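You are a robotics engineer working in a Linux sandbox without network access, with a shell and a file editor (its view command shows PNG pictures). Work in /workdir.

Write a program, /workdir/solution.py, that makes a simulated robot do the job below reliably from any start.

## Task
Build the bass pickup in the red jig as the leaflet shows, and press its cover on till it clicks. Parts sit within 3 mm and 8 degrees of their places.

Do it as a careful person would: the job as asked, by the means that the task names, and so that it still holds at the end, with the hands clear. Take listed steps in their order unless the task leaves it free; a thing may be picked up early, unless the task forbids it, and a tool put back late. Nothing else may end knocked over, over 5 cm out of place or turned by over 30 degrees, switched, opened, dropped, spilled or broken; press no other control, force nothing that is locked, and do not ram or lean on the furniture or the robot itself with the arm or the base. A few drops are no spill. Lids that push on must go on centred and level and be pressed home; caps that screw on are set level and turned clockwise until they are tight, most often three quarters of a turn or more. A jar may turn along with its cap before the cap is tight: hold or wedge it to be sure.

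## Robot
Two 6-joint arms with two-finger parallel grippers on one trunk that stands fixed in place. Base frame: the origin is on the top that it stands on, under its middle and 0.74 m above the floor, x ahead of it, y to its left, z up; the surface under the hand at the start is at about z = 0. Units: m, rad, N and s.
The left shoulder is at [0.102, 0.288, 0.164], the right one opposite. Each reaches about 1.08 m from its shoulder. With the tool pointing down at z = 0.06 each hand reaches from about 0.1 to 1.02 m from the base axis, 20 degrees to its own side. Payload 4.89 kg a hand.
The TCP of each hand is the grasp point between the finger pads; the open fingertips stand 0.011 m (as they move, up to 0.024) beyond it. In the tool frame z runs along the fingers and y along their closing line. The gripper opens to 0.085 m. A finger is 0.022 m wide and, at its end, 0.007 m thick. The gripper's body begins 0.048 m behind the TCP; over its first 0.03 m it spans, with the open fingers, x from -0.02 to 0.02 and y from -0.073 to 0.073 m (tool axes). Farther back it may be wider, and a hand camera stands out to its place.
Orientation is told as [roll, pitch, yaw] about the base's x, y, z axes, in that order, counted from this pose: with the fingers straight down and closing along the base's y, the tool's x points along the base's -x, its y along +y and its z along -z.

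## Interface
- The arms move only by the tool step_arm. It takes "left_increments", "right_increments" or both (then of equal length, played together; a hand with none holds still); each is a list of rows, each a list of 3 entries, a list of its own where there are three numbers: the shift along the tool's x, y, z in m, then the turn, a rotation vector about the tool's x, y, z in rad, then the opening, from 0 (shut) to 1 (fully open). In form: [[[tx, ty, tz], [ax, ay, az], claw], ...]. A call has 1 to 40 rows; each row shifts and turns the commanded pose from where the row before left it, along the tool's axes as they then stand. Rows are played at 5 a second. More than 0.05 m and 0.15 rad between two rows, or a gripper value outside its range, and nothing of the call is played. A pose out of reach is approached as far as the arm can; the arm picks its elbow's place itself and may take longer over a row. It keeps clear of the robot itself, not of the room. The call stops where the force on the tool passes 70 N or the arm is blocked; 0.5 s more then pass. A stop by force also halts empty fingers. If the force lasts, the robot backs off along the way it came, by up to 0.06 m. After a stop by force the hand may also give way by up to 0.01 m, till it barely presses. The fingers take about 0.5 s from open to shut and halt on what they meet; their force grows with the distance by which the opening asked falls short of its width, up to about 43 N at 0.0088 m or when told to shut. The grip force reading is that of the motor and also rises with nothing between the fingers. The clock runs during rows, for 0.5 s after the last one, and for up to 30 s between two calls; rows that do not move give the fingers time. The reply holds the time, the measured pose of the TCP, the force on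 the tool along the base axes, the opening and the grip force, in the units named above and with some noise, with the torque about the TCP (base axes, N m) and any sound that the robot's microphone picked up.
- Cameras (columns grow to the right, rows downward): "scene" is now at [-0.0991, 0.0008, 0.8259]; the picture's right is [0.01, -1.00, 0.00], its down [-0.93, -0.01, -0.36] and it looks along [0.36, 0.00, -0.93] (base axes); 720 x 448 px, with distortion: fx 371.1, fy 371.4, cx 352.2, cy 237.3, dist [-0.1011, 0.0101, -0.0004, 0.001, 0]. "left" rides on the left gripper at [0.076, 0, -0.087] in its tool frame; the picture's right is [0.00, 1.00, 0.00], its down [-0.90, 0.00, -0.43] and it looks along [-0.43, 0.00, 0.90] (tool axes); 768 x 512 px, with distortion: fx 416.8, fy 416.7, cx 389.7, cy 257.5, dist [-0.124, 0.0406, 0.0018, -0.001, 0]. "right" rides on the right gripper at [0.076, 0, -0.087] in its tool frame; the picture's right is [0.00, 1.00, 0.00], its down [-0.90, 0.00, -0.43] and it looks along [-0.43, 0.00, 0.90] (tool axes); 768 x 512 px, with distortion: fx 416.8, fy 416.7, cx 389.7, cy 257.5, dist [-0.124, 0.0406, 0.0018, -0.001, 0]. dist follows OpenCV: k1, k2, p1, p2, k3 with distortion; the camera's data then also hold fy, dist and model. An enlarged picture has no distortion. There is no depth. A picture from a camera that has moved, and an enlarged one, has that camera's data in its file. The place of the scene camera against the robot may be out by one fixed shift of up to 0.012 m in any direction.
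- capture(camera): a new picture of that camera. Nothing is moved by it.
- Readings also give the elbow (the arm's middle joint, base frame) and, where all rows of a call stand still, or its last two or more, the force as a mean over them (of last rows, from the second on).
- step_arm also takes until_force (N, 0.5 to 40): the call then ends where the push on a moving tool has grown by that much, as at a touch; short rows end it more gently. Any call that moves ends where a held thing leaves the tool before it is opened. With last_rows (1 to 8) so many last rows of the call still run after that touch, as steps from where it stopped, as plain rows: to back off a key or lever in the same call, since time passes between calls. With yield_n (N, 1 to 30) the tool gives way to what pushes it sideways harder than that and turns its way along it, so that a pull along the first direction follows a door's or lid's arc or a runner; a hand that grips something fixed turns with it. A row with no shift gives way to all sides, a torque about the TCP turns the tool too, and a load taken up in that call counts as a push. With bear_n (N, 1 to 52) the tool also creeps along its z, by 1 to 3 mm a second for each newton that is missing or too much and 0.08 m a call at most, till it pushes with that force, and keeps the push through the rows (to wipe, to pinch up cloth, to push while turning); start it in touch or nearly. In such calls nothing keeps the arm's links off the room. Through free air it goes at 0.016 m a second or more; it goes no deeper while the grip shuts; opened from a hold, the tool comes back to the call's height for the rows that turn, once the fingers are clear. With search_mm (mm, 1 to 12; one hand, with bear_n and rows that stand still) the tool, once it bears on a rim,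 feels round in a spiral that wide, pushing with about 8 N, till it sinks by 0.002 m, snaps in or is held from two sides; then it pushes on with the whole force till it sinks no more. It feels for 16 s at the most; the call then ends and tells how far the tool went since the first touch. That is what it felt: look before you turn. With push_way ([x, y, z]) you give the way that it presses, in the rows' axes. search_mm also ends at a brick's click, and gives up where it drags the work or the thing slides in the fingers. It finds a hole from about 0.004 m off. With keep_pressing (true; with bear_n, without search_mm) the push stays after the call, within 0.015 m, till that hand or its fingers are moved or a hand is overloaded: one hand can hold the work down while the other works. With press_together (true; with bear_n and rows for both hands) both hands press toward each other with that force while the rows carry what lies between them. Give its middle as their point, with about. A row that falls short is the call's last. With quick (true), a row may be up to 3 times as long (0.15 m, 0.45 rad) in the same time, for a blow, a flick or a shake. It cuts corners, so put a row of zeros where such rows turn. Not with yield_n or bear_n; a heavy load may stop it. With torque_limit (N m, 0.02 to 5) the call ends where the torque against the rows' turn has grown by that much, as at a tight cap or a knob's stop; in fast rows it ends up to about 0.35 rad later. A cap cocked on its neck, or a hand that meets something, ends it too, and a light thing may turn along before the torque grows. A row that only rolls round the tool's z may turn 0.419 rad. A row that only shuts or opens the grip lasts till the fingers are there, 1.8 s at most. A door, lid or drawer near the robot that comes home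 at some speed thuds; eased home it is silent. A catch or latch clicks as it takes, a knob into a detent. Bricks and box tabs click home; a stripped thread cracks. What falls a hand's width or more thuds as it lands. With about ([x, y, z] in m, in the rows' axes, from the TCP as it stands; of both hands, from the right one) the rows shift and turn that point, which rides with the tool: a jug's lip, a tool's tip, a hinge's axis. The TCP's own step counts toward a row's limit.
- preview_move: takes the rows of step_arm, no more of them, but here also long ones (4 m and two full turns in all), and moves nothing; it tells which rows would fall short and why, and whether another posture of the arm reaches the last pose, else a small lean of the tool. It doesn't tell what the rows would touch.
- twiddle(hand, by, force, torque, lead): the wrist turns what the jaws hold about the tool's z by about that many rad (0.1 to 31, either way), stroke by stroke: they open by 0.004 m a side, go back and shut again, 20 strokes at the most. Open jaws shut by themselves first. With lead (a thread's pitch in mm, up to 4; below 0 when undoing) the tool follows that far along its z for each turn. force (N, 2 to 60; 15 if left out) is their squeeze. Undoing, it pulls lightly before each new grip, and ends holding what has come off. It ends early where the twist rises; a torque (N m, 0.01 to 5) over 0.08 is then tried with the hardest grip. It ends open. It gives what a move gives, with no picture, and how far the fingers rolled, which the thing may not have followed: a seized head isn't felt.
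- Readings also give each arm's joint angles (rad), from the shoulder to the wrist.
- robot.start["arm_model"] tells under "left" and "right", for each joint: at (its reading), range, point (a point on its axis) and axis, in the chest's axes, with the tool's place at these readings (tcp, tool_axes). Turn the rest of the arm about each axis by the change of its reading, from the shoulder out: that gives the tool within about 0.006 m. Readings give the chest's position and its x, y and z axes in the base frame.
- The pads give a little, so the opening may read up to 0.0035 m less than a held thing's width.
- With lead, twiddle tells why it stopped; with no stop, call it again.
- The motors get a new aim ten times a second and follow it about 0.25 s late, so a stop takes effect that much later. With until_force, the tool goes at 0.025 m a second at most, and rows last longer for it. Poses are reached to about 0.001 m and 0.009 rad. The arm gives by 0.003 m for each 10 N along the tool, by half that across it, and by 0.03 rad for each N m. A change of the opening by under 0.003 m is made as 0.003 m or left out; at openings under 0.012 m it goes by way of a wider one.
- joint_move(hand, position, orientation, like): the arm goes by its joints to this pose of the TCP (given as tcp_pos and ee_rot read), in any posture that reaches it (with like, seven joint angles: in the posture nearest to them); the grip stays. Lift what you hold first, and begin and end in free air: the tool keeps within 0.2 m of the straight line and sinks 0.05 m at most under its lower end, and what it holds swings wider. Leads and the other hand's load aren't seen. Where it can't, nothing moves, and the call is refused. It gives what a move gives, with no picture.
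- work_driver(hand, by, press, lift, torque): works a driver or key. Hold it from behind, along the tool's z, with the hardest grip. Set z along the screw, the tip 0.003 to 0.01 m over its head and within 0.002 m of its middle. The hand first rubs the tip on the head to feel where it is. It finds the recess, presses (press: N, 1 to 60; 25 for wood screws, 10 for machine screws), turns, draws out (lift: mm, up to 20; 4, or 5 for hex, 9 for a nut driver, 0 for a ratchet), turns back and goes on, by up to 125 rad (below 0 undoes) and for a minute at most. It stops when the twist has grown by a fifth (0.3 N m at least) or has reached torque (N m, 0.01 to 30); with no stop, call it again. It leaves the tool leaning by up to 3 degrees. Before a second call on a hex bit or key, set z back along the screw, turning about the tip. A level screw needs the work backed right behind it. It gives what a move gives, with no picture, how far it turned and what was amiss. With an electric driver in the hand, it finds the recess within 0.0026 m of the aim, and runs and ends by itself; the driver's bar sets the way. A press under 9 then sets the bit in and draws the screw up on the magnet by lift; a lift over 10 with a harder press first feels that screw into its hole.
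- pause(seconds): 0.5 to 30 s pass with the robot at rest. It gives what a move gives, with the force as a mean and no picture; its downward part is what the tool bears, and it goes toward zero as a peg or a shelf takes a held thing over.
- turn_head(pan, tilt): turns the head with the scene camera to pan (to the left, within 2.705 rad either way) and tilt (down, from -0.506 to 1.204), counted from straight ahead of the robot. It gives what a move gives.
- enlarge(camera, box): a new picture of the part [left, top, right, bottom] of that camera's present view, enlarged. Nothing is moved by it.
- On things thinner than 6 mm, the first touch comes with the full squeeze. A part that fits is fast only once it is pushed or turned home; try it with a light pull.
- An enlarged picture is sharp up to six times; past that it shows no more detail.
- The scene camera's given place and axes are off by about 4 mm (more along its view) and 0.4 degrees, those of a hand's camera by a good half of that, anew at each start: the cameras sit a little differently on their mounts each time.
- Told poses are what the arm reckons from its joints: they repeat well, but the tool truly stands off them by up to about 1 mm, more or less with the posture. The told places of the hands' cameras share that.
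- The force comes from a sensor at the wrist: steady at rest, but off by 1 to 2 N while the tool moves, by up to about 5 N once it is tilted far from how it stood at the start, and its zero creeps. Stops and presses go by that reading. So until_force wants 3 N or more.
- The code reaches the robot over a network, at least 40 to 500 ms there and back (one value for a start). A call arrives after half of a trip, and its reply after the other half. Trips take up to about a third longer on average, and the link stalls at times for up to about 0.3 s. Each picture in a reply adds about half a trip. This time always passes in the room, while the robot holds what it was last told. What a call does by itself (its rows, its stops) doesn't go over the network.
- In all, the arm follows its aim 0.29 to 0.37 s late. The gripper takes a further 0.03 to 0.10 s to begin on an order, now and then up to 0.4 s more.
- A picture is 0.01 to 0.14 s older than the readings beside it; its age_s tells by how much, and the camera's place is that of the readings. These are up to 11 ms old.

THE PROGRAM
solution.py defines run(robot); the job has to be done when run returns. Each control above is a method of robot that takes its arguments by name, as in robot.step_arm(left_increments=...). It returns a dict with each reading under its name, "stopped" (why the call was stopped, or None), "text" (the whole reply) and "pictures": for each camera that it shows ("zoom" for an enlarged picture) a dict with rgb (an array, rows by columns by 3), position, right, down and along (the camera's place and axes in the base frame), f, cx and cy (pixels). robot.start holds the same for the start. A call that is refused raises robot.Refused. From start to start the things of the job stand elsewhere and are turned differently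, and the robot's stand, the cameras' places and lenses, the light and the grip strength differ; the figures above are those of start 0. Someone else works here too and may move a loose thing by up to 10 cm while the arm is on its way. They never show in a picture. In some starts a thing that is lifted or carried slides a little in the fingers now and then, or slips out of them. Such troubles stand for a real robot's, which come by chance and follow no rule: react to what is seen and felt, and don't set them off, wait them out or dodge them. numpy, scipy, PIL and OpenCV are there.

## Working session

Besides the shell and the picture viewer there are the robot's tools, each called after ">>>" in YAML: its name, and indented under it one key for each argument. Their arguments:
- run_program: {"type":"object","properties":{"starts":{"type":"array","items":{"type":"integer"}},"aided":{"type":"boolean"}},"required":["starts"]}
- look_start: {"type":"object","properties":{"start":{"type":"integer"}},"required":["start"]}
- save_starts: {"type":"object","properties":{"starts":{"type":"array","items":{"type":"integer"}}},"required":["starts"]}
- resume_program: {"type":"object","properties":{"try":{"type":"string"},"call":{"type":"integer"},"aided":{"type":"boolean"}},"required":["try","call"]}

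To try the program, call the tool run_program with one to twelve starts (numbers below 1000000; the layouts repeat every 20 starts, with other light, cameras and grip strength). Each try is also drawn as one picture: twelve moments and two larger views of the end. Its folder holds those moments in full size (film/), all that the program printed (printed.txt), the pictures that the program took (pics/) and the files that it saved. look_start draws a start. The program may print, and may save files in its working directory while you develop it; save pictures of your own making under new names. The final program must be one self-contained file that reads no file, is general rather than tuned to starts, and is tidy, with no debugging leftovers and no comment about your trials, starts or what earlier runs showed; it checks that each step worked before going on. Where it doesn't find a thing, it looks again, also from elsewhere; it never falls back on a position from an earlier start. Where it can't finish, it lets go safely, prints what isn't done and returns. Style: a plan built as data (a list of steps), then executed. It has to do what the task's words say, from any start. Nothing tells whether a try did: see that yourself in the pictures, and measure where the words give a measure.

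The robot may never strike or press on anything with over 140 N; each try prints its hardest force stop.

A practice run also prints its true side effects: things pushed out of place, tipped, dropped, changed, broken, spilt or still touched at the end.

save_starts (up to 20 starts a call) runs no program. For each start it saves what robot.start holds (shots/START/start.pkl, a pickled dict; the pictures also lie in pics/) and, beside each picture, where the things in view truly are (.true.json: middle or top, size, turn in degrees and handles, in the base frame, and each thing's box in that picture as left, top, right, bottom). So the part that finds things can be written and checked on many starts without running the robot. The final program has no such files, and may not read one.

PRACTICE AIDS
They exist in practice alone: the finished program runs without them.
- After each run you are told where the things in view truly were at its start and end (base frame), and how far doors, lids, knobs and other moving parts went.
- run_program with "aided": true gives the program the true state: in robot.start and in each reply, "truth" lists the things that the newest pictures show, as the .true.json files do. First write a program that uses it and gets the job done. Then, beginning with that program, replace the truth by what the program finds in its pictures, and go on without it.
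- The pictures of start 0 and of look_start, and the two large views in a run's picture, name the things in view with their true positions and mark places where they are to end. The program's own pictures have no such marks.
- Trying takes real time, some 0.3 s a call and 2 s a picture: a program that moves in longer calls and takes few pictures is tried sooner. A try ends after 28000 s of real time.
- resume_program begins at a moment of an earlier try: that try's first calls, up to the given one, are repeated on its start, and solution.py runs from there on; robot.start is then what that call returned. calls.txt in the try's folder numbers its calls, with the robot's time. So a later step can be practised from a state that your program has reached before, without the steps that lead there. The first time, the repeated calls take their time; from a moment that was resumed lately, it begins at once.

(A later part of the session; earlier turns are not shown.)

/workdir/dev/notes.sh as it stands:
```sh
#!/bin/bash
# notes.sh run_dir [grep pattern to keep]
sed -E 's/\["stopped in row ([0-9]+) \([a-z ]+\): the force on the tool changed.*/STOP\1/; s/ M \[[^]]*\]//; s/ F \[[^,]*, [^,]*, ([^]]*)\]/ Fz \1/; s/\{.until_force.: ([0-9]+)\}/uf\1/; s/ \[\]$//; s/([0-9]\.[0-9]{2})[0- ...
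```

```bash
cd /workdir; W=170 dev/notes.sh runs/016_start7 | sed -n '/STEP left spacer/,$p' | grep -v -E "follow_jig|SETBACK|search|line_up" | head -24; grep -c approach runs/016_start7/notes.txt; echo; W=170 dev/notes.sh runs/016_start1 | sed -n '/STEP pole piece 2 into the rear/,/STEP pole piece 3/p' | grep -v -E "follow_jig|SETBACK|uf4 z 0.0[234]"| head -44; echo;  W=170 dev/notes.sh runs/016_start10 | sed -n '/STEP pole piece 1 into the rear/,/STEP pole piece 2/p' | grep -v -E "follow_jig|SETBACK|uf4 z 0.0[234]" | head -36
```

```text
 129  248.2 ==== STEP left spacer onto its pins
 133  257.4 approach True v30 spacer [141.94,270.74,19.96,0.07,0.0,0.0] 0.80 left w10 open22 tilt46 hold[9.66,0.0,22.92]
 135  261.0   call uf4 z 0.0451 Fz -1.4 gap 0.0221
 138  265.6 take gap 9.6
 142  269.0   fit 371 v 32 refit_load spacer 0.83 [0.02,0.3,-0.26,0.01,0.31,0.04]
 142  269.0   fit 372 v 32 refit_load spacer 0.84 [-0.01,0.27,-0.27,-0.02,1.75,0.06]
 142  269.0   fit 373 v 32 refit_load spacer 0.84 [-0.16,0.27,-0.08,-0.01,2.4,0.06]
 144  273.1   call uf3 z 0.0646 Fz 0.2 gap 0.0096
 145  275.3   call uf8 z 0.0484 Fz -1.1 gap 0.0096
 150  286.0   call uf4 z 0.0528 Fz 1.0 gap 0.0067 STOP12
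 150  286.0 height_felt 0.52
 154  289.4   fit 376 v 34 is_in_seat spacer 0.75 [0.44,1.02,-0.0,-0.0,-0.0,-0.07]
 154  289.4 is_in_seat True
 154  289.4 ==== STEP right spacer onto its pins
 158  293.4 approach False v34 spacer [141.67,315.12,20.02,0.05,0.0,0.0] 0.82 left w46 open58 tilt34 hold[-0.0,-2.92,21.94]
 162  297.1 approach False v34 spacer [141.67,315.12,20.02,0.05,0.0,0.0] 0.82 left w46 open58 tilt34 hold[-0.0,-2.92,21.94]
 166  300.9 approach False v34 spacer [141.67,315.12,20.02,0.05,0.0,0.0] 0.82 left w46 open58 tilt34 hold[-0.0,-2.92,21.94]
 285  521.1 approach False v70 spacer [141.86,315.5,19.95,-0.03,0.0,-0.0] 0.91 left w46 open58 tilt34 hold[-0.0,-2.92,21.94]
 406  745.8 approach False v106 spacer [141.82,315.68,19.95,0.07,0.0,-0.0] 0.91 left w46 open58 tilt34 hold[-0.0,-2.92,21.94]
 525  969.2 approach False v142 spacer [141.98,315.52,19.96,0.08,0.0,-0.0] 0.92 left w46 open58 tilt34 hold[-0.0,-2.92,21.94]
 644 1194.3 approach False v178 spacer [141.85,315.49,19.96,0.03,0.0,-0.0] 0.91 left w46 open58 tilt34 hold[-0.0,-2.92,21.94]
 763 1418.2 approach False v214 spacer [141.98,315.54,19.94,0.07,0.0,-0.0] 0.91 left w46 open58 tilt34 hold[-0.0,-2.92,21.94]
 763 1418.2 PRINT right spacer onto its pins: no spacer can be taken
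 768 1428.3   fit 4025 v 215 check_jig jig 0.85 [-0.26,0.27,-0.12,0.0,0.0,-0.03]
66

 535 1002.2 ==== STEP pole piece 2 into the rear coil
 539 1013.4 approach True v110 pole piece [125.19,-88.94,11.06,0.0,0.01,-0.0] 0.82 right w9.5 open21.5 tilt0 hold[0.0,0.0,27.15]
 544 1022.6 take gap 9.2
 548 1026.8   fit 814 v 112 refit_load pole piece 0.48 [1.11,0.14,0.46,0.04,-0.33,0.0]
 548 1026.8   fit 815 v 112 refit_load pole piece 0.52 [0.09,0.15,2.28,0.03,0.05,-0.0]
 548 1026.8   fit 816 v 112 refit_load pole piece 0.59 [3.45,0.03,-0.01,0.04,10.52,-0.01]
 548 1026.8   fit 817 v 112 line_up coil 0.76 [0.11,0.62,0.04,0.01,-0.0,-0.09]
 550 1031.0   call uf3 z 0.0792 Fz 1.5 gap 0.0092 STOP6
 553 1035.1   call uf3 z 0.0793 Fz 1.1 gap 0.0092 STOP4
 556 1039.2   call uf3 z 0.0793 Fz 1.0 gap 0.0092 STOP4
 559 1043.7   call uf3 z 0.0794 Fz 0.9 gap 0.0092 STOP5
 562 1047.7   call uf3 z 0.0794 Fz 1.1 gap 0.0092 STOP4
 565 1052.3   call uf3 z 0.0791 Fz 1.4 gap 0.0092 STOP6
 568 1056.4   call uf3 z 0.0793 Fz 0.4 gap 0.0092 STOP4
 571 1060.5   call uf3 z 0.0794 Fz 1.3 gap 0.0092 STOP4
 574 1064.7   call uf3 z 0.0796 Fz 1.0 gap 0.0092 STOP5
 577 1068.9   call uf3 z 0.0799 Fz 1.1 gap 0.0092 STOP5
 580 1073.2   call uf3 z 0.0795 Fz 1.5 gap 0.0092 STOP4
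 583 1077.6   call uf3 z 0.0788 Fz 0.8 gap 0.0092 STOP6
 586 1082.0   call uf3 z 0.0788 Fz 1.0 gap 0.0092 STOP5
 587 1083.3 PRINT pole piece 2 into the rear coil: the pole piece does not enter
 591 1089.1   fit 818 v 113 refit_load pole piece 0.24 [0.15,0.06,0.06,0.03,-0.1,-0.01]
 591 1089.1   fit 819 v 113 refit_load pole piece 0.42 [-0.2,0.15,-2.23,0.08,-10.79,0.0]
 591 1089.1   fit 820 v 113 refit_load pole piece 0.46 [-1.73,0.14,0.03,0.05,-10.73,0.0]
 593 1093.0   call uf3 z 0.0387 Fz 0.3 gap 0.0092 STOP6
 595 1096.8 set_down [188.6,-79.57,11.0,-0.04,0.0,0.0]
 598 1102.3   fit 821 v 114 check_jig jig 0.89 [-0.09,-0.0,-0.05,0.01,0.0,0.02]
 601 1105.6 search [342.  33.  16.] (110,) v115
 606 1136.5 approach True v116 pole piece [341.04,50.52,45.72,179.08,90.0,177.92] 0.39 right w22 open30 tilt23 hold[-22.39,-6.85,0.0]
 608 1140.5   call uf4 z 0.0704 Fz -0.5 gap 0.03
 610 1143.4 PRINT pole piece 2 into the rear coil: the fingers did not close on the pole piece
 615 1152.1   fit 861 v 117 check_jig jig 0.89 [0.16,0.36,0.09,0.01,0.01,-0.01]
 618 1155.4 search [341.  34.  16.] (110,) v118
 622 1177.6 approach True v119 pole piece [339.94,69.27,45.85,-178.24,90.0,179.74] 0.40 right w22 open25.5 tilt11 hold[-21.69,12.05,0.0]
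 624 1181.3   call uf4 z 0.0699 Fz 0.6 gap 0.0252
 626 1184.2 PRINT pole piece 2 into the rear coil: the fingers did not close on the pole piece
 631 1190.8   fit 892 v 120 check_jig jig 0.88 [-0.18,-0.22,0.03,0.0,0.0,-0.01]
 636 1204.3 search [340.  86.  16.] (110,) v121
 643 1224.9 search [317.  52.  46.] (125,) v123
 643 1224.9 approach False v123 pole piece [317.15,51.52,45.89,-177.53,90.0,179.43] 0.43 left w9.5 open21.5 tilt46 hold[-20.87,-0.0,17.66]
 649 1245.8 approach True v124 pole piece [187.81,-78.22,11.12,0.0,0.01,-0.01] 0.81 right w9.5 open21.5 tilt0 hold[0.0,0.0,27.15]
 654 1254.3 take gap 9.2
 658 1258.1   fit 960 v 126 refit_load pole piece 0.47 [-0.29,0.14,-0.1,0.03,-0.06,0.0]
 658 1258.1   fit 961 v 126 refit_load pole piece 0.47 [-0.06,0.16,-0.58,0.02,-1.04,0.0]

 386  740.4 ==== STEP pole piece 1 into the rear coil
 390  752.2 approach True v77 pole piece [116.9,-199.53,10.98,0.0,-0.01,-0.0] 0.81 right w9.5 open21.5 tilt11 hold[2.4,4.15,26.67]
 395  761.4 take gap 9.7
 399  766.3   fit 468 v 79 refit_load pole piece 0.39 [0.27,0.14,0.13,0.04,-0.15,0.01]
 399  766.3   fit 469 v 79 refit_load pole piece 0.49 [0.21,0.16,3.28,-0.02,9.91,-0.0]
 399  766.3   fit 470 v 79 refit_load pole piece 0.52 [2.23,0.21,0.01,0.01,8.26,0.0]
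 399  766.3   fit 471 v 79 line_up coil 0.78 [0.18,0.03,0.01,-0.0,0.0,0.04]
 401  770.8   call uf3 z 0.0797 Fz 1.4 gap 0.0097 STOP5
 404  775.4   call uf3 z 0.0798 Fz 1.4 gap 0.0097 STOP5
 407  780.0   call uf3 z 0.0798 Fz 0.6 gap 0.0097 STOP5
 410  784.9   call uf3 z 0.0795 Fz 0.9 gap 0.0097 STOP6
 413  789.7   call uf3 z 0.0794 Fz 1.3 gap 0.0097 STOP5
 416  794.3   call uf3 z 0.0797 Fz 0.9 gap 0.0097 STOP5
 419  798.9   call uf3 z 0.0798 Fz 0.8 gap 0.0097 STOP5
 422  803.6   call uf3 z 0.0798 Fz 1.0 gap 0.0097 STOP5
 425  808.3   call uf3 z 0.0796 Fz 1.3 gap 0.0097 STOP5
 428  813.0   call uf3 z 0.0794 Fz 0.7 gap 0.0097 STOP5
 431  817.6   call uf3 z 0.0794 Fz 0.8 gap 0.0097 STOP5
 434  822.5   call uf3 z 0.0782 Fz 0.8 gap 0.0097 STOP5
 437  827.1   call uf3 z 0.0796 Fz 1.1 gap 0.0097 STOP5
 438  828.6 PRINT pole piece 1 into the rear coil: the pole piece does not enter
 442  835.0   fit 472 v 80 refit_load pole piece 0.41 [-0.33,0.2,-0.15,0.09,0.06,0.0]
 442  835.0   fit 473 v 80 refit_load pole piece 0.49 [-0.17,0.07,-3.07,0.03,-8.76,0.01]
 442  835.0   fit 474 v 80 refit_load pole piece 0.50 [-2.1,0.13,-0.01,0.05,-8.24,0.01]
 444  839.6   call uf3 z 0.0382 Fz 0.6 gap 0.0097 STOP8
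 446  843.4 set_down [189.5,-138.44,11.0,0.04,0.0,0.0]
 449  848.0   fit 475 v 81 check_jig jig 0.88 [0.22,0.22,0.08,0.0,-0.0,0.02]
 452  851.8 search [343.  15.  16.] (110,) v82
 456  862.9 approach True v83 pole piece [190.16,-138.21,11.02,0.0,0.0,-0.0] 0.87 right w9.5 open21.5 tilt0 hold[0.0,0.0,27.15]
 461  872.4   call {} z 0.0698 Fz 0.1 gap 0.0044 ['stopped in row 5 (right hand): the held thing left the tool; the commanded pose is now the measured one']
 461  872.4 PRINT pole piece 1 into the rear coil: the pole piece slipped out
 464  877.4   fit 505 v 84 check_jig jig 0.89 [-0.26,-0.11,0.06,-0.0,0.0,0.02]
 467  882.1 search [ 190. -138.   16.] (110,) v85
 471  892.0 approach True v86 pole piece [114.24,-83.93,11.01,-0.0,-0.0,-0.01] 0.77 right w9.5 open21.5 tilt0 hold[0.0,0.0,27.15]
 476  901.3 take gap 9.7
 480  905.7   fit 526 v 88 refit_load pole piece 0.38 [-0.03,0.17,0.02,0.05,-0.04,0.0]
```

```bash
cd /workdir; wc -l src/*.py dev/*.py; ls runs | tail -20
```

```text
   145 src/a_geometry.py
    86 src/b_shapes.py
   225 src/c_vision.py
   123 src/d_robot.py
    85 src/e_arm.py
   114 src/f_bench.py
   138 src/g_pilot.py
   265 src/h_scout.py
   178 src/i_grasp.py
   215 src/j_builder.py
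     4 dev/build.py
    78 dev/hooks.py
    32 dev/lib0.py
    45 dev/lib1.py
    29 dev/load.py
    24 dev/m1.py
    22 dev/m2.py
    61 dev/meas.py
    12 dev/mont.py
    17 dev/show.py
    15 dev/t_bias.py
    27 dev/t_det.py
    19 dev/t_det2.py
    17 dev/t_det3.py
    21 dev/t_fit.py
    24 dev/t_kin.py
    26 dev/t_lay.py
    29 dev/t_leaf.py
    32 dev/t_plan.py
    18 dev/t_scan.py
    14 dev/t_self.py
    29 dev/x_self.py
    17 dev/x_survey.py
  2186 total
013_start25
013_start26
013_start27
013_start28
013_start29
013_start30
014_start31
014_start33
014_start35
014_start36
014_start38
014_start39
015_start1
015_start9
016_start0
016_start1
016_start10
016_start3
016_start7
016_start9
```

```bash
cd /workdir; cat src/a_geometry.py src/b_shapes.py
```

```text
"""Builds the bass pickup in the red jig, as the leaflet shows, and presses its cover on.

The hand cameras find the jig and the parts by fitting edge models of them. Each grasp and each
path is checked against a model of the bench, and each step is checked by touch and by sight.
Lengths are in mm, angles in rad, and a pose is a 4 x 4 matrix.
"""
import itertools
from dataclasses import dataclass, field
from functools import lru_cache

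import cv2
import numpy as np
from scipy import fft
from scipy.optimize import least_squares
from scipy.spatial import ConvexHull
from scipy.spatial.transform import Rotation


class Setback(Exception):
    """An attempt has failed; the step may be tried again."""


# ---------------------------------------------------------------- geometry

def frame(x=0.0, y=0.0, z=0.0, yaw=0.0, pitch=0.0, roll=0.0):
    pose = np.eye(4)
    pose[:3, :3] = Rotation.from_euler("ZYX", [yaw, pitch, roll]).as_matrix()
    pose[:3, 3] = x, y, z
    return pose


def twisted(twist):
    """The pose given by a shift and a rotation vector."""
    pose = np.eye(4)
    pose[:3, :3] = Rotation.from_rotvec(twist[3:]).as_matrix()
    pose[:3, 3] = twist[:3]
    return pose


def twist_of(pose):
    return np.r_[pose[:3, 3], Rotation.from_matrix(pose[:3, :3]).as_rotvec()]


def inverse(pose):
    return np.linalg.inv(pose)


def carried(pose, points):
    return np.asarray(points, float) @ pose[:3, :3].T + pose[:3, 3]


def shifted(pose, shift):
    moved = pose.copy()
    moved[:3, 3] += shift
    return moved


def raised(pose, height):
    return shifted(pose, (0, 0, height))


def yaw_of(pose):
    return np.arctan2(pose[1, 0], pose[0, 0])


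def tilt_of(pose):
    return np.arccos(np.clip(abs(pose[2, 2]), 0, 1))


def levelled(pose):
    return frame(*pose[:3, 3], yaw=yaw_of(pose))


def distance(a, b):
    return np.linalg.norm(a[:3, 3] - b[:3, 3])


def unit(vectors):
    return vectors / np.maximum(np.linalg.norm(vectors, axis=-1, keepdims=True), 1e-9)


def line_between(a, b, step, turn=0.13):
    """Poses on the straight way from a to b, without a."""
    twist = twist_of(inverse(a) @ b)
    count = int(np.ceil(max(np.linalg.norm(twist[:3]) / step, np.linalg.norm(twist[3:]) / turn, 1)))
    return [a @ twisted(twist * k / count) for k in range(1, count + 1)]


@dataclass(eq=False)
class Solid:
    """A block about the origin of its pose; its upright edges may be rounded."""
    pose: np.ndarray
    half: np.ndarray
    corner: float = 0.0

    def moved(self, pose):
        return Solid(pose @ self.pose, self.half, self.corner)

    def distance_to(self, points):
        out = np.abs((points - self.pose[:3, 3]) @ self.pose[:3, :3]) - self.half
        x, y, z = out[..., 0] + self.corner, out[..., 1] + self.corner, out[..., 2]
        flat = np.hypot(np.maximum(x, 0), np.maximum(y, 0)) + np.minimum(np.maximum(x, y), 0) - self.corner
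        return np.hypot(np.maximum(flat, 0), np.maximum(z, 0)) + np.minimum(np.maximum(flat, z), 0)

    def hides(self, eye, points):
        """Tells for each point whether the block lies between it and the eye."""
        start = (eye - self.pose[:3, 3]) @ self.pose[:3, :3]
        way = (points - eye) @ self.pose[:3, :3] + 1e-9
        a, b = (-self.half - start) / way, (self.half - start) / way
        enters, leaves = np.minimum(a, b).max(-1), np.maximum(a, b).min(-1)
        return (enters < leaves) & (enters < 0.99) & (leaves > 0)

    def skin(self, spacing):
        """Points on the surface, as balls of no radius."""
        axes = [np.linspace(-h, h, int(np.ceil(2 * h / spacing)) + 1) for h in self.half]
        points = np.stack(np.meshgrid(*axes), -1).reshape(-1, 3)
        points = points[(np.abs(points) > self.half - 1e-6).any(1)]
        core = np.clip(points[:, :2], self.corner - self.half[:2], self.half[:2] - self.corner)
        beyond = points[:, :2] - core
        points[:, :2] = core + unit(beyond) * np.minimum(np.linalg.norm(beyond, axis=1), self.corner)[:, None]
        return np.c_[carried(self.pose, points), np.zeros(len(points))]


def block(xs, ys, zs, corner=0.0):
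    low, high = np.sort(np.array([xs, ys, zs], float)).T
    return Solid(frame(*(low + high) / 2), (high - low) / 2, corner)


def strut(a, b, width, thickness):
    """A block from point a to point b of the y-z plane."""
    (ya, za), (yb, zb) = a, b
    pose = frame(0, (ya + yb) / 2, (za + zb) / 2, roll=np.arctan2(zb - za, yb - ya))
    return Solid(pose, np.array([width, np.hypot(yb - ya, zb - za) + thickness, thickness]) / 2)


def clearance(balls, solids, enough=40.0):
    """The least distance between the balls (x, y, z, radius) and the solids."""
    balls = balls.reshape(-1, 4)
    low, high = (balls[:, :3] - balls[:, 3:]).min(0), (balls[:, :3] + balls[:, 3:]).max(0)
    least = enough
    for solid in solids:
        span = np.abs(solid.pose[:3, :3]) @ solid.half + max(least, 0)
        if (solid.pose[:3, 3] + span > low).all() and (solid.pose[:3, 3] - span < high).all():
            least = min(least, (solid.distance_to(balls[:, :3]) - balls[:, 3]).min())
    return least


# ---------------------------------------------------------------- what the things look like

def rim(half, corner, z, slopes, at=(0, 0), weight=1.0, spacing=2.5, bevel=0.0):
    """Edge points round a rounded rectangle: place, tangent, the normals of both faces, weight, bevel.

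    The slopes tell in degrees how far those normals point upward.
    """
    angles = (np.arange(257) + 0.5) * np.pi / 128
    outward = np.c_[np.cos(angles), np.sin(angles)]
    line = np.sign(outward) * (np.array(half[:2]) - corner) + corner * outward + at
    run = np.r_[0, np.cumsum(np.linalg.norm(np.diff(line, axis=0), axis=1))]
    count = max(4 * round(run[-1] / spacing / 4), 12)
    x, y, angle = (np.interp((np.arange(count) + 0.5) * run[-1] / count, run, v) for v in (*line.T, angles))
    cos, sin, one = np.cos(angle), np.sin(angle), np.ones(count)
    faces = [np.c_[cos * np.cos(s), sin * np.cos(s), one * np.sin(s)] for s in np.radians(slopes)]
    end_bonus = 0.6 * (half[0] / half[1] - 1) * cos ** 8
    return np.c_[x, y, z * one, -sin, cos, 0 * one, faces[0], faces[1], weight * (1 + end_bonus), bevel * one]


def ring(radius, z, slopes=(90, 90), at=(0, 0), weight=1.0, spacing=2.0, bevel=0.0):
    return rim((radius, radius), radius, z, slopes, at, weight, spacing, bevel)


@dataclass(eq=False)
class Shape:
    """A kind of thing, about the middle of its body, with x along its length.

    Posts are upright round rods, given as x, y, radius, foot and top.
    """
    name: str
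    half: np.ndarray
    corner: float
    rims: np.ndarray
    solids: list
    posts: tuple = ()

    @property
    def is_round(self):
        return self.half[0] == self.corner

    def edges(self, eye):
        """Places, tangents and weights of the edges that face an eye given in the shape's frame."""
        places, tangents, one, other, weights, bevels = np.split(self.rims, [3, 6, 9, 12, 13], axis=1)
        a, b = ((unit(eye - places) * face).sum(1, keepdims=True) for face in (one, other))
        crest = unit(np.where(a * b > 0, one + other, np.abs(b) * one + np.abs(a) * other))
        edges = [np.c_[places + bevels * (crest - one - other), tangents, weights][np.maximum(a, b)[:, 0] > 0.08]]
        for x, y, radius, foot, top in self.posts:
            out_x, out_y = unit(eye[:2] - (x, y)) * radius
            edges.append([(x - out_y * side, y + out_x * side, z, 0, 0, 1, 0.7)
                          for side in (-1, 1) for z in np.linspace(foot, top, 13)])
        edges = np.vstack(edges)
        return edges[:, :3], edges[:, 3:6], edges[:, 6]


def prism(name, size, corner, bevel, holes=(), marks=(), extras=(), posts=(), foot_weight=0.3):
    half = np.array(size) / 2
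    spacing = max(half[0] / 15, 2.0)
    rims = [rim(half, corner, half[2], (90, 0), spacing=spacing, bevel=bevel),
            rim(half, corner, -half[2], (-90, 0), weight=foot_weight, spacing=spacing, bevel=bevel),
            *(ring(radius, half[2], at=(x, y)) for x, y, radius in holes), *marks]
    return Shape(name, half, corner, np.vstack(rims), [Solid(np.eye(4), half, corner), *extras], posts)


PINS = [(x, y) for x in (-40, 40) for y in (-12, 12)]
POLE_XS = (-28.5, -9.5, 9.5, 28.5)
RECESS = 2.4

JIG = prism("jig", (139.0, 89.2, 14), 7, 0, foot_weight=0,
            marks=[rim((49, 28), 1, 7, (90, 90), weight=0.5, spacing=4.5)])
PLATE = prism("baseplate", (96, 54, 2.5), 3, 0.6, posts=[(x, y, 1.5, 3, 18) for x, y in PINS],
              marks=[ring(radius, z, slopes, pin, 0.5) for pin in PINS for radius, z, slopes in ((0.8, 19.25, (90, 45)), (1.5, 18.55, (45, 0)))],
              extras=[*(block((x - 1.5, x + 1.5), (y - 1.5, y + 1.5), (1.25, 19.25), 1.5) for x, y in PINS),
                      *(block((-23, 23), (y - 0.6, y + 0.6), (1.25, 2.25)) for y in (-7.8, 7.8))])
PLATE_PINS = Shape("baseplate's pins", PLATE.half, PLATE.corner, PLATE.rims[PLATE.rims[:, 2] > 5], PLATE.solids, PLATE.posts)
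SPACER = prism("spacer", (46, 10, 6), 1, 0.2, holes=[(x, 0, 2.05) for x in (-12, 12)])
BAR = prism("alnico bar", (68, 13, 6), 1, 0.6)
COIL = prism("coil", (90, 23, 12), 11.5, 0.3, holes=[(x, 0, 5.2) for x in POLE_XS] + [(x, 0, 2.0) for x in (-40, 40)])
COVER = prism("cover", (96, 54, 22), 4, 0.5, holes=[(x, y, 5.5) for x in POLE_XS for y in (-12, 12)])
POLE = Shape("pole piece", np.array([4.75, 4.75, 11]), 4.75,
             np.vstack([ring(radius, side * z, side * np.array(slopes), spacing=1.0) for side in (-1, 1)
                        for radius, z, slopes in ((3.75, 11, (90, 45)), (4.75, 10, (45, 0)))]),
             [Solid(np.eye(4), np.array([4.75, 4.75, 11]), 4.75)], [(0, 0, 4.75, -9, 9)])
LEAFLET = prism("leaflet", (420, 302, 2), 1, 0, foot_weight=0)
LEAFLET_LEAN = frame(0, -76, 134, roll=-np.radians(60))
```

```bash
cd /workdir; cat src/c_vision.py
```

```text
# ---------------------------------------------------------------- seeing

class View:
    """An enlarged picture of a hand camera, and what stands in front of its lens."""

    def __init__(self, picture, offset, lens_error, blinds):
        self.told = frame(*np.multiply(picture["position"], 1000) + offset)
        self.told[:3, :3] = Rotation.from_matrix(np.c_[picture["right"], picture["down"], picture["along"]]).as_matrix()
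        self.pose, self.blinds = self.told @ lens_error, blinds
        self.focal, self.centre = picture["f"], np.array([picture["cx"], picture["cy"]])
        self.image = np.sqrt(np.asarray(picture["rgb"], np.float32)[..., :3] + 8)
        self.noise = np.median(np.linalg.norm(self.blurred(0.7) - self.blurred(2.8), axis=2))

    @lru_cache(maxsize=12)
    def blurred(self, pixels):
        return cv2.GaussianBlur(self.image, (0, 0), pixels)

    @property
    def eye(self):
        return self.pose[:3, 3]

    def pixels(self, points):
        seen = (points - self.eye) @ self.pose[:3, :3]
        return seen[..., :2] / np.maximum(seen[..., 2:], 1.0) * self.focal + self.centre

    def scale(self, point):
        """Pixels per mm at a point."""
        return self.focal / max((point - self.eye) @ self.pose[:3, 2], 1.0)

    def shows(self, points, hiders=()):
        pixels = self.pixels(points)
        shown = (pixels > 4).all(-1) & (pixels < np.array(self.image.shape[1::-1]) - 5).all(-1)
        for solid in (*self.blinds, *hiders):
            shown &= ~solid.hides(self.eye, points)
        return shown

    def colours(self, points, blur):
        """The colours on a two-way array of points, blurred by so many mm."""
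        octaves = np.clip(np.log2(blur * self.scale(points.reshape(-1, 3).mean(0)) / 0.7), 0, 4)
        return cv2.remap(self.blurred(0.7 * 2 ** (round(2 * octaves) / 2)), self.pixels(points).astype(np.float32), None,
                         cv2.INTER_LINEAR, borderMode=cv2.BORDER_REPLICATE)


@dataclass
class Edges:
    """Model edge points, and the offsets and strengths of the picture's edges across each."""
    points: np.ndarray
    normals: np.ndarray
    weights: np.ndarray
    offsets: np.ndarray
    strengths: np.ndarray

    def support(self, shifts, width):
        return self.strengths * np.exp(-0.5 * ((shifts[..., None] - self.offsets) / width) ** 2)

    def nearest(self, shifts, width):
        """The offset of the edge that suits each shifted point best, and how well it does."""
        support = self.support(shifts, width)
        return self.offsets[np.arange(len(shifts)), support.argmax(1)], support.max(1)


def edges_in(view, shape, pose, reach, hiders):
    points, tangents, weights = shape.edges(carried(inverse(pose), view.eye))
    points, tangents = carried(pose, points), tangents @ pose[:3, :3].T
    normals = np.cross(unit(points - view.eye), tangents)
    usable = view.shows(points, hiders) & (np.linalg.norm(normals, axis=1) > 0.25) & (weights > 0)
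    if not usable.any():
        return np.zeros((0, 3)), np.zeros((0, 3)), np.zeros(0), np.zeros((0, 4)), np.zeros((0, 4))
    points, tangents, normals = points[usable], tangents[usable], unit(normals[usable])
    step = max(0.5 / view.scale(pose[:3, 3]), 0.08, reach / 40)
    across = step * np.arange(-int(reach / step) - 3, int(reach / step) + 4)
    lines = points[:, None] + normals[:, None] * across[:, None]
    aside = tangents[:, None] * 3 * step
    grid = np.concatenate([lines - aside, lines, lines + aside])
    fine, soft = (view.colours(grid, blur * step).reshape(3, len(points), -1, 3) for blur in (1.4, 7))

    def rise(strips):
        profile = strips.mean(0)
        return np.linalg.norm(profile[:, 3:] - profile[:, :-3] + profile[:, 2:-1] - profile[:, 1:-2], axis=2)

    slope = np.minimum(rise(fine), 1.25 * rise(fine - soft))
    slant = np.linalg.norm(fine[2] - soft[2] - fine[0] + soft[0], axis=2)[:, 2:-3]
    before, peak, after = slope[:, :-2], slope[:, 1:-1], slope[:, 2:]
    contrast = np.maximum(peak - 0.5 * slant, 0) * ((peak >= before) & (peak > after))
    faint = 0.1 + 3 * view.noise * min(1.0, 0.8 / (step * view.scale(pose[:3, 3])))
    strengths = contrast ** 2 / (contrast ** 2 + faint ** 2) * (0.6 + 0.4 * contrast / (contrast.max(1, keepdims=True) + 1e-6))
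    offsets = across[2:-3] + step * (0.5 + 0.5 * (before - after) / np.minimum(before - 2 * peak + after, -1e-6))
    best = np.argsort(-strengths, axis=1)[:, :4]
    return points, normals, weights[usable], np.take_along_axis(offsets, best, 1), np.take_along_axis(strengths, best, 1)


def edges_of(views, shape, pose, reach, hiders=()):
    return Edges(*map(np.concatenate, zip(*(edges_in(view, shape, pose, reach, hiders) for view in views))))


@dataclass
class Match:
    """Where a shape fits, and the share of its visible edges that the pictures bear out."""
    pose: np.ndarray
    score: float


def best_guess(edges, levers, spread, width):
    """A broad random search for the twist that lays the most model points on edges."""
    dice = np.random.default_rng(0)
    mean, root = np.zeros(6), np.diag(spread)
    for blur in np.geomspace(max(width, 0.3 * np.abs(levers * spread).sum(1).mean()), width, 9):
        twists = mean + dice.standard_normal((260, 6)) @ root.T
        twists[0] = mean
        merit = edges.support(twists @ levers.T, blur).max(2) @ edges.weights / edges.weights.sum()
        elite = twists[np.argsort(0.006 * ((twists / spread) ** 2).sum(1) - merit)[:26]]
        mean, root = elite.mean(0), np.linalg.cholesky(1.2 * np.cov(elite.T) + np.diag(0.01 * spread) ** 2)
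    return mean


def fit(shape, guess, views, spread, hiders=(), axes=np.eye(3)):
    """Lays a shape's edges on the pictures. The spread tells how far the guess may be out,
    along and about the given axes."""
    spread, twist = np.array(spread, float), np.zeros(6)
    grain = max(0.2, 0.75 / np.mean([view.scale(guess[:3, 3]) for view in views]))
    first_reach = np.clip(2.5 * spread[:3].max() + 1.5 * spread[3:].max() * shape.half.max(), 5 * grain, 14)

    def posed():
        pose = shifted(guess, axes @ twist[:3])
        pose[:3, :3] = Rotation.from_rotvec(axes @ twist[3:]).as_matrix() @ guess[:3, :3]
        return pose

    for stage, reach in enumerate((first_reach, 8 * grain, 4 * grain)):
        pose = posed()
        edges = edges_of(views, shape, pose, reach, hiders)
        if edges.weights.sum() < 10:
            return Match(guess, 0.0)
        levers = np.c_[edges.normals @ axes, np.cross(edges.points - pose[:3, 3], edges.normals) @ axes]
        step = best_guess(edges, levers, spread, 1.5 * grain) if stage == 0 else np.zeros(6)
        for _ in range(5):
            offsets, support = edges.nearest(levers @ step, grain * (1.0 if stage == 2 else 1.5))
            trust = support * edges.weights * 6 * len(views) / (edges.weights.sum() * grain ** 2 / 4)
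            step = np.linalg.solve(levers.T * trust @ levers + np.diag(spread ** -2.0),
                                   levers.T * trust @ offsets - twist / spread ** 2)
        twist += step
    return Match(posed(), edges.nearest(levers @ step, 1.3 * grain)[1] @ edges.weights / edges.weights.sum())


def lens_error_from(views, poses):
    """How a camera sits off its told place, and where a level thing is that was fitted in each view."""
    sightings = [(view.told, inverse(view.pose) @ pose) for view, pose in zip(views, poses)]

    def misfit(unknown):
        error, pose = twisted(unknown[:6]), frame(*unknown[6:])
        gaps = [twist_of(inverse(pose) @ told @ error @ seen) / (0.25, 0.25, 0.4, 0.006, 0.006, 0.002)
                for told, seen in sightings]
        return np.concatenate(gaps + [unknown[:6] / (1.5, 1.5, 1.5, 0.003, 0.003, 0.003)])

    start = np.r_[np.zeros(6), poses[0][:3, 3], yaw_of(poses[0])]
    solved = least_squares(misfit, start, x_scale=[1, 1, 1, 0.01, 0.01, 0.01, 1, 1, 1, 0.01]).x
    return twisted(solved[:6]), frame(*solved[6:])


def edge_field(fine, soft, faint):
    """The directions of the sharp edges in a picture, as doubled angles of length up to one."""
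    plain, crisp = (cv2.Sobel(image, cv2.CV_32F, 1, 0) + 1j * cv2.Sobel(image, cv2.CV_32F, 0, 1) for image in (fine, fine - soft))
    energy = (np.abs(crisp) ** 2).sum(2) + 1e-9
    strength = np.minimum(energy, (np.abs(plain) ** 2).sum(2))
    return (crisp ** 2).sum(2) / energy * strength / (strength + faint ** 2)


def plan_of(view, centre, span, pitch):
    """Points on a level square about the centre, and the edge field there."""
    run = 4 * pitch * np.ceil(span / pitch / 4)
    run = np.arange(-run, run - pitch / 2, pitch)
    points = centre + np.stack([*np.meshgrid(run, run), np.zeros((len(run), len(run)))], -1)
    shown = cv2.erode(np.kron(view.shows(points[::4, ::4]), np.ones((4, 4), np.uint8)), np.ones((5, 5)))
    return points, shown * edge_field(view.colours(points, 0.5 * pitch), view.colours(points, 3 * pitch), 0.3 + 6 * view.noise)


def sweep(view, shape, upright, centre, span, pitch, least):
    """Poses, best first, at which the outline of a shape from above shows near the centre.

    The shape stands as in the pose upright, turned by any angle.
    """
    places, tangents, weights = shape.edges(carried(inverse(upright), (0.01, 0, 1e4)))
    places, tangents = carried(upright, places), tangents @ upright[:3, :3].T
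    flat = np.abs(tangents[:, 2]) < 0.8
    spots, turns, weights = places[flat, :2] @ (1, 1j), tangents[flat, :2] @ (1, 1j), weights[flat]
    radius, top = np.abs(spots).max(), np.median(places[flat, 2])
    points, field = plan_of(view, centre + (0, 0, top), span + radius + 2, pitch)
    size = fft.next_fast_len(len(points))
    spectrum = fft.fft2(field.astype(np.complex64), (size, size))
    stands_round = shape.is_round and tilt_of(upright) < 0.1
    yaws = np.linspace(0, np.pi, 1 if stands_round else int(2.2 * radius / pitch), endpoint=False)
    best, best_yaw = np.zeros(field.shape), np.zeros(field.shape)
    for yaw in yaws:
        cells = np.round(spots * np.exp(1j * yaw) / pitch)
        stencil = np.zeros((size, size), np.complex64)
        np.add.at(stencil, (cells.imag.astype(int), cells.real.astype(int)),
                  -weights * (turns / np.abs(turns) * np.exp(1j * yaw)) ** 2 / weights.sum())
        merit = fft.ifft2(spectrum * np.conj(fft.fft2(stencil))).real[:len(points), :len(points)]
        best, best_yaw = np.maximum(best, merit), np.where(merit > best, yaw, best_yaw)
    best[np.abs(points[..., :2] - centre[:2]).max(2) > span] = 0
    peaks = (best > least) & (best >= cv2.dilate(best, np.ones((int(8 / pitch) + 1,) * 2)))
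    order = np.argsort(-best[peaks])
    return [Match(frame(x, y, centre[2], yaw) @ upright, merit)
            for (x, y, _), yaw, merit in zip(points[peaks][order], best_yaw[peaks][order], best[peaks][order])]


def leaflet_in(views, expected):
    """Where the foot of the leaflet is; it is sought widely round the expected pose."""
    places, tangents, _ = LEAFLET.edges(np.array([0, 0, 1e4]))
    ends = carried(LEAFLET_LEAN, np.stack([places, places + tangents]))
    trials = np.array(list(itertools.product(np.arange(-70, 71, 5), np.arange(-150, 151, 6), np.arange(-0.26, 0.27, 0.02))))
    turns = np.exp(1j * (trials[:, 2] + yaw_of(expected)))[:, None, None]
    spots = (ends[..., :2] @ (1, 1j)) * turns + ((trials[:, :2] + expected[:2, 3]) @ (1, 1j))[:, None, None]
    points = np.stack([spots.real, spots.imag, np.broadcast_to(ends[..., 2], spots.shape)], -1).astype(np.float32)
    merit = np.zeros(len(trials))
    for view in views:
        field = np.pad(edge_field(view.blurred(2.0), view.blurred(11.2), 1.2), 1)
        pixels = view.pixels(points)
        columns, rows = np.clip(pixels[:, 0] + 1.5, 0, np.array(field.shape[::-1]) - 1).astype(int).transpose(2, 0, 1)
        merit -= (field[rows, columns] * (unit(pixels[:, 1] - pixels[:, 0]) @ (1, -1j)) ** 2).real.mean(1)
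    guesses = [frame(*expected[:2, 3] + (x, y), 0, yaw_of(expected) + yaw) for x, y, yaw in trials[np.argsort(-merit)[:12]]]
    best = max((fit(LEAFLET, guess @ LEAFLET_LEAN, views, (3, 3, 1, 0.002, 0.002, 0.01)) for guess in guesses),
               key=lambda match: match.score)
    return Match(levelled(best.pose @ inverse(LEAFLET_LEAN)), best.score)
```

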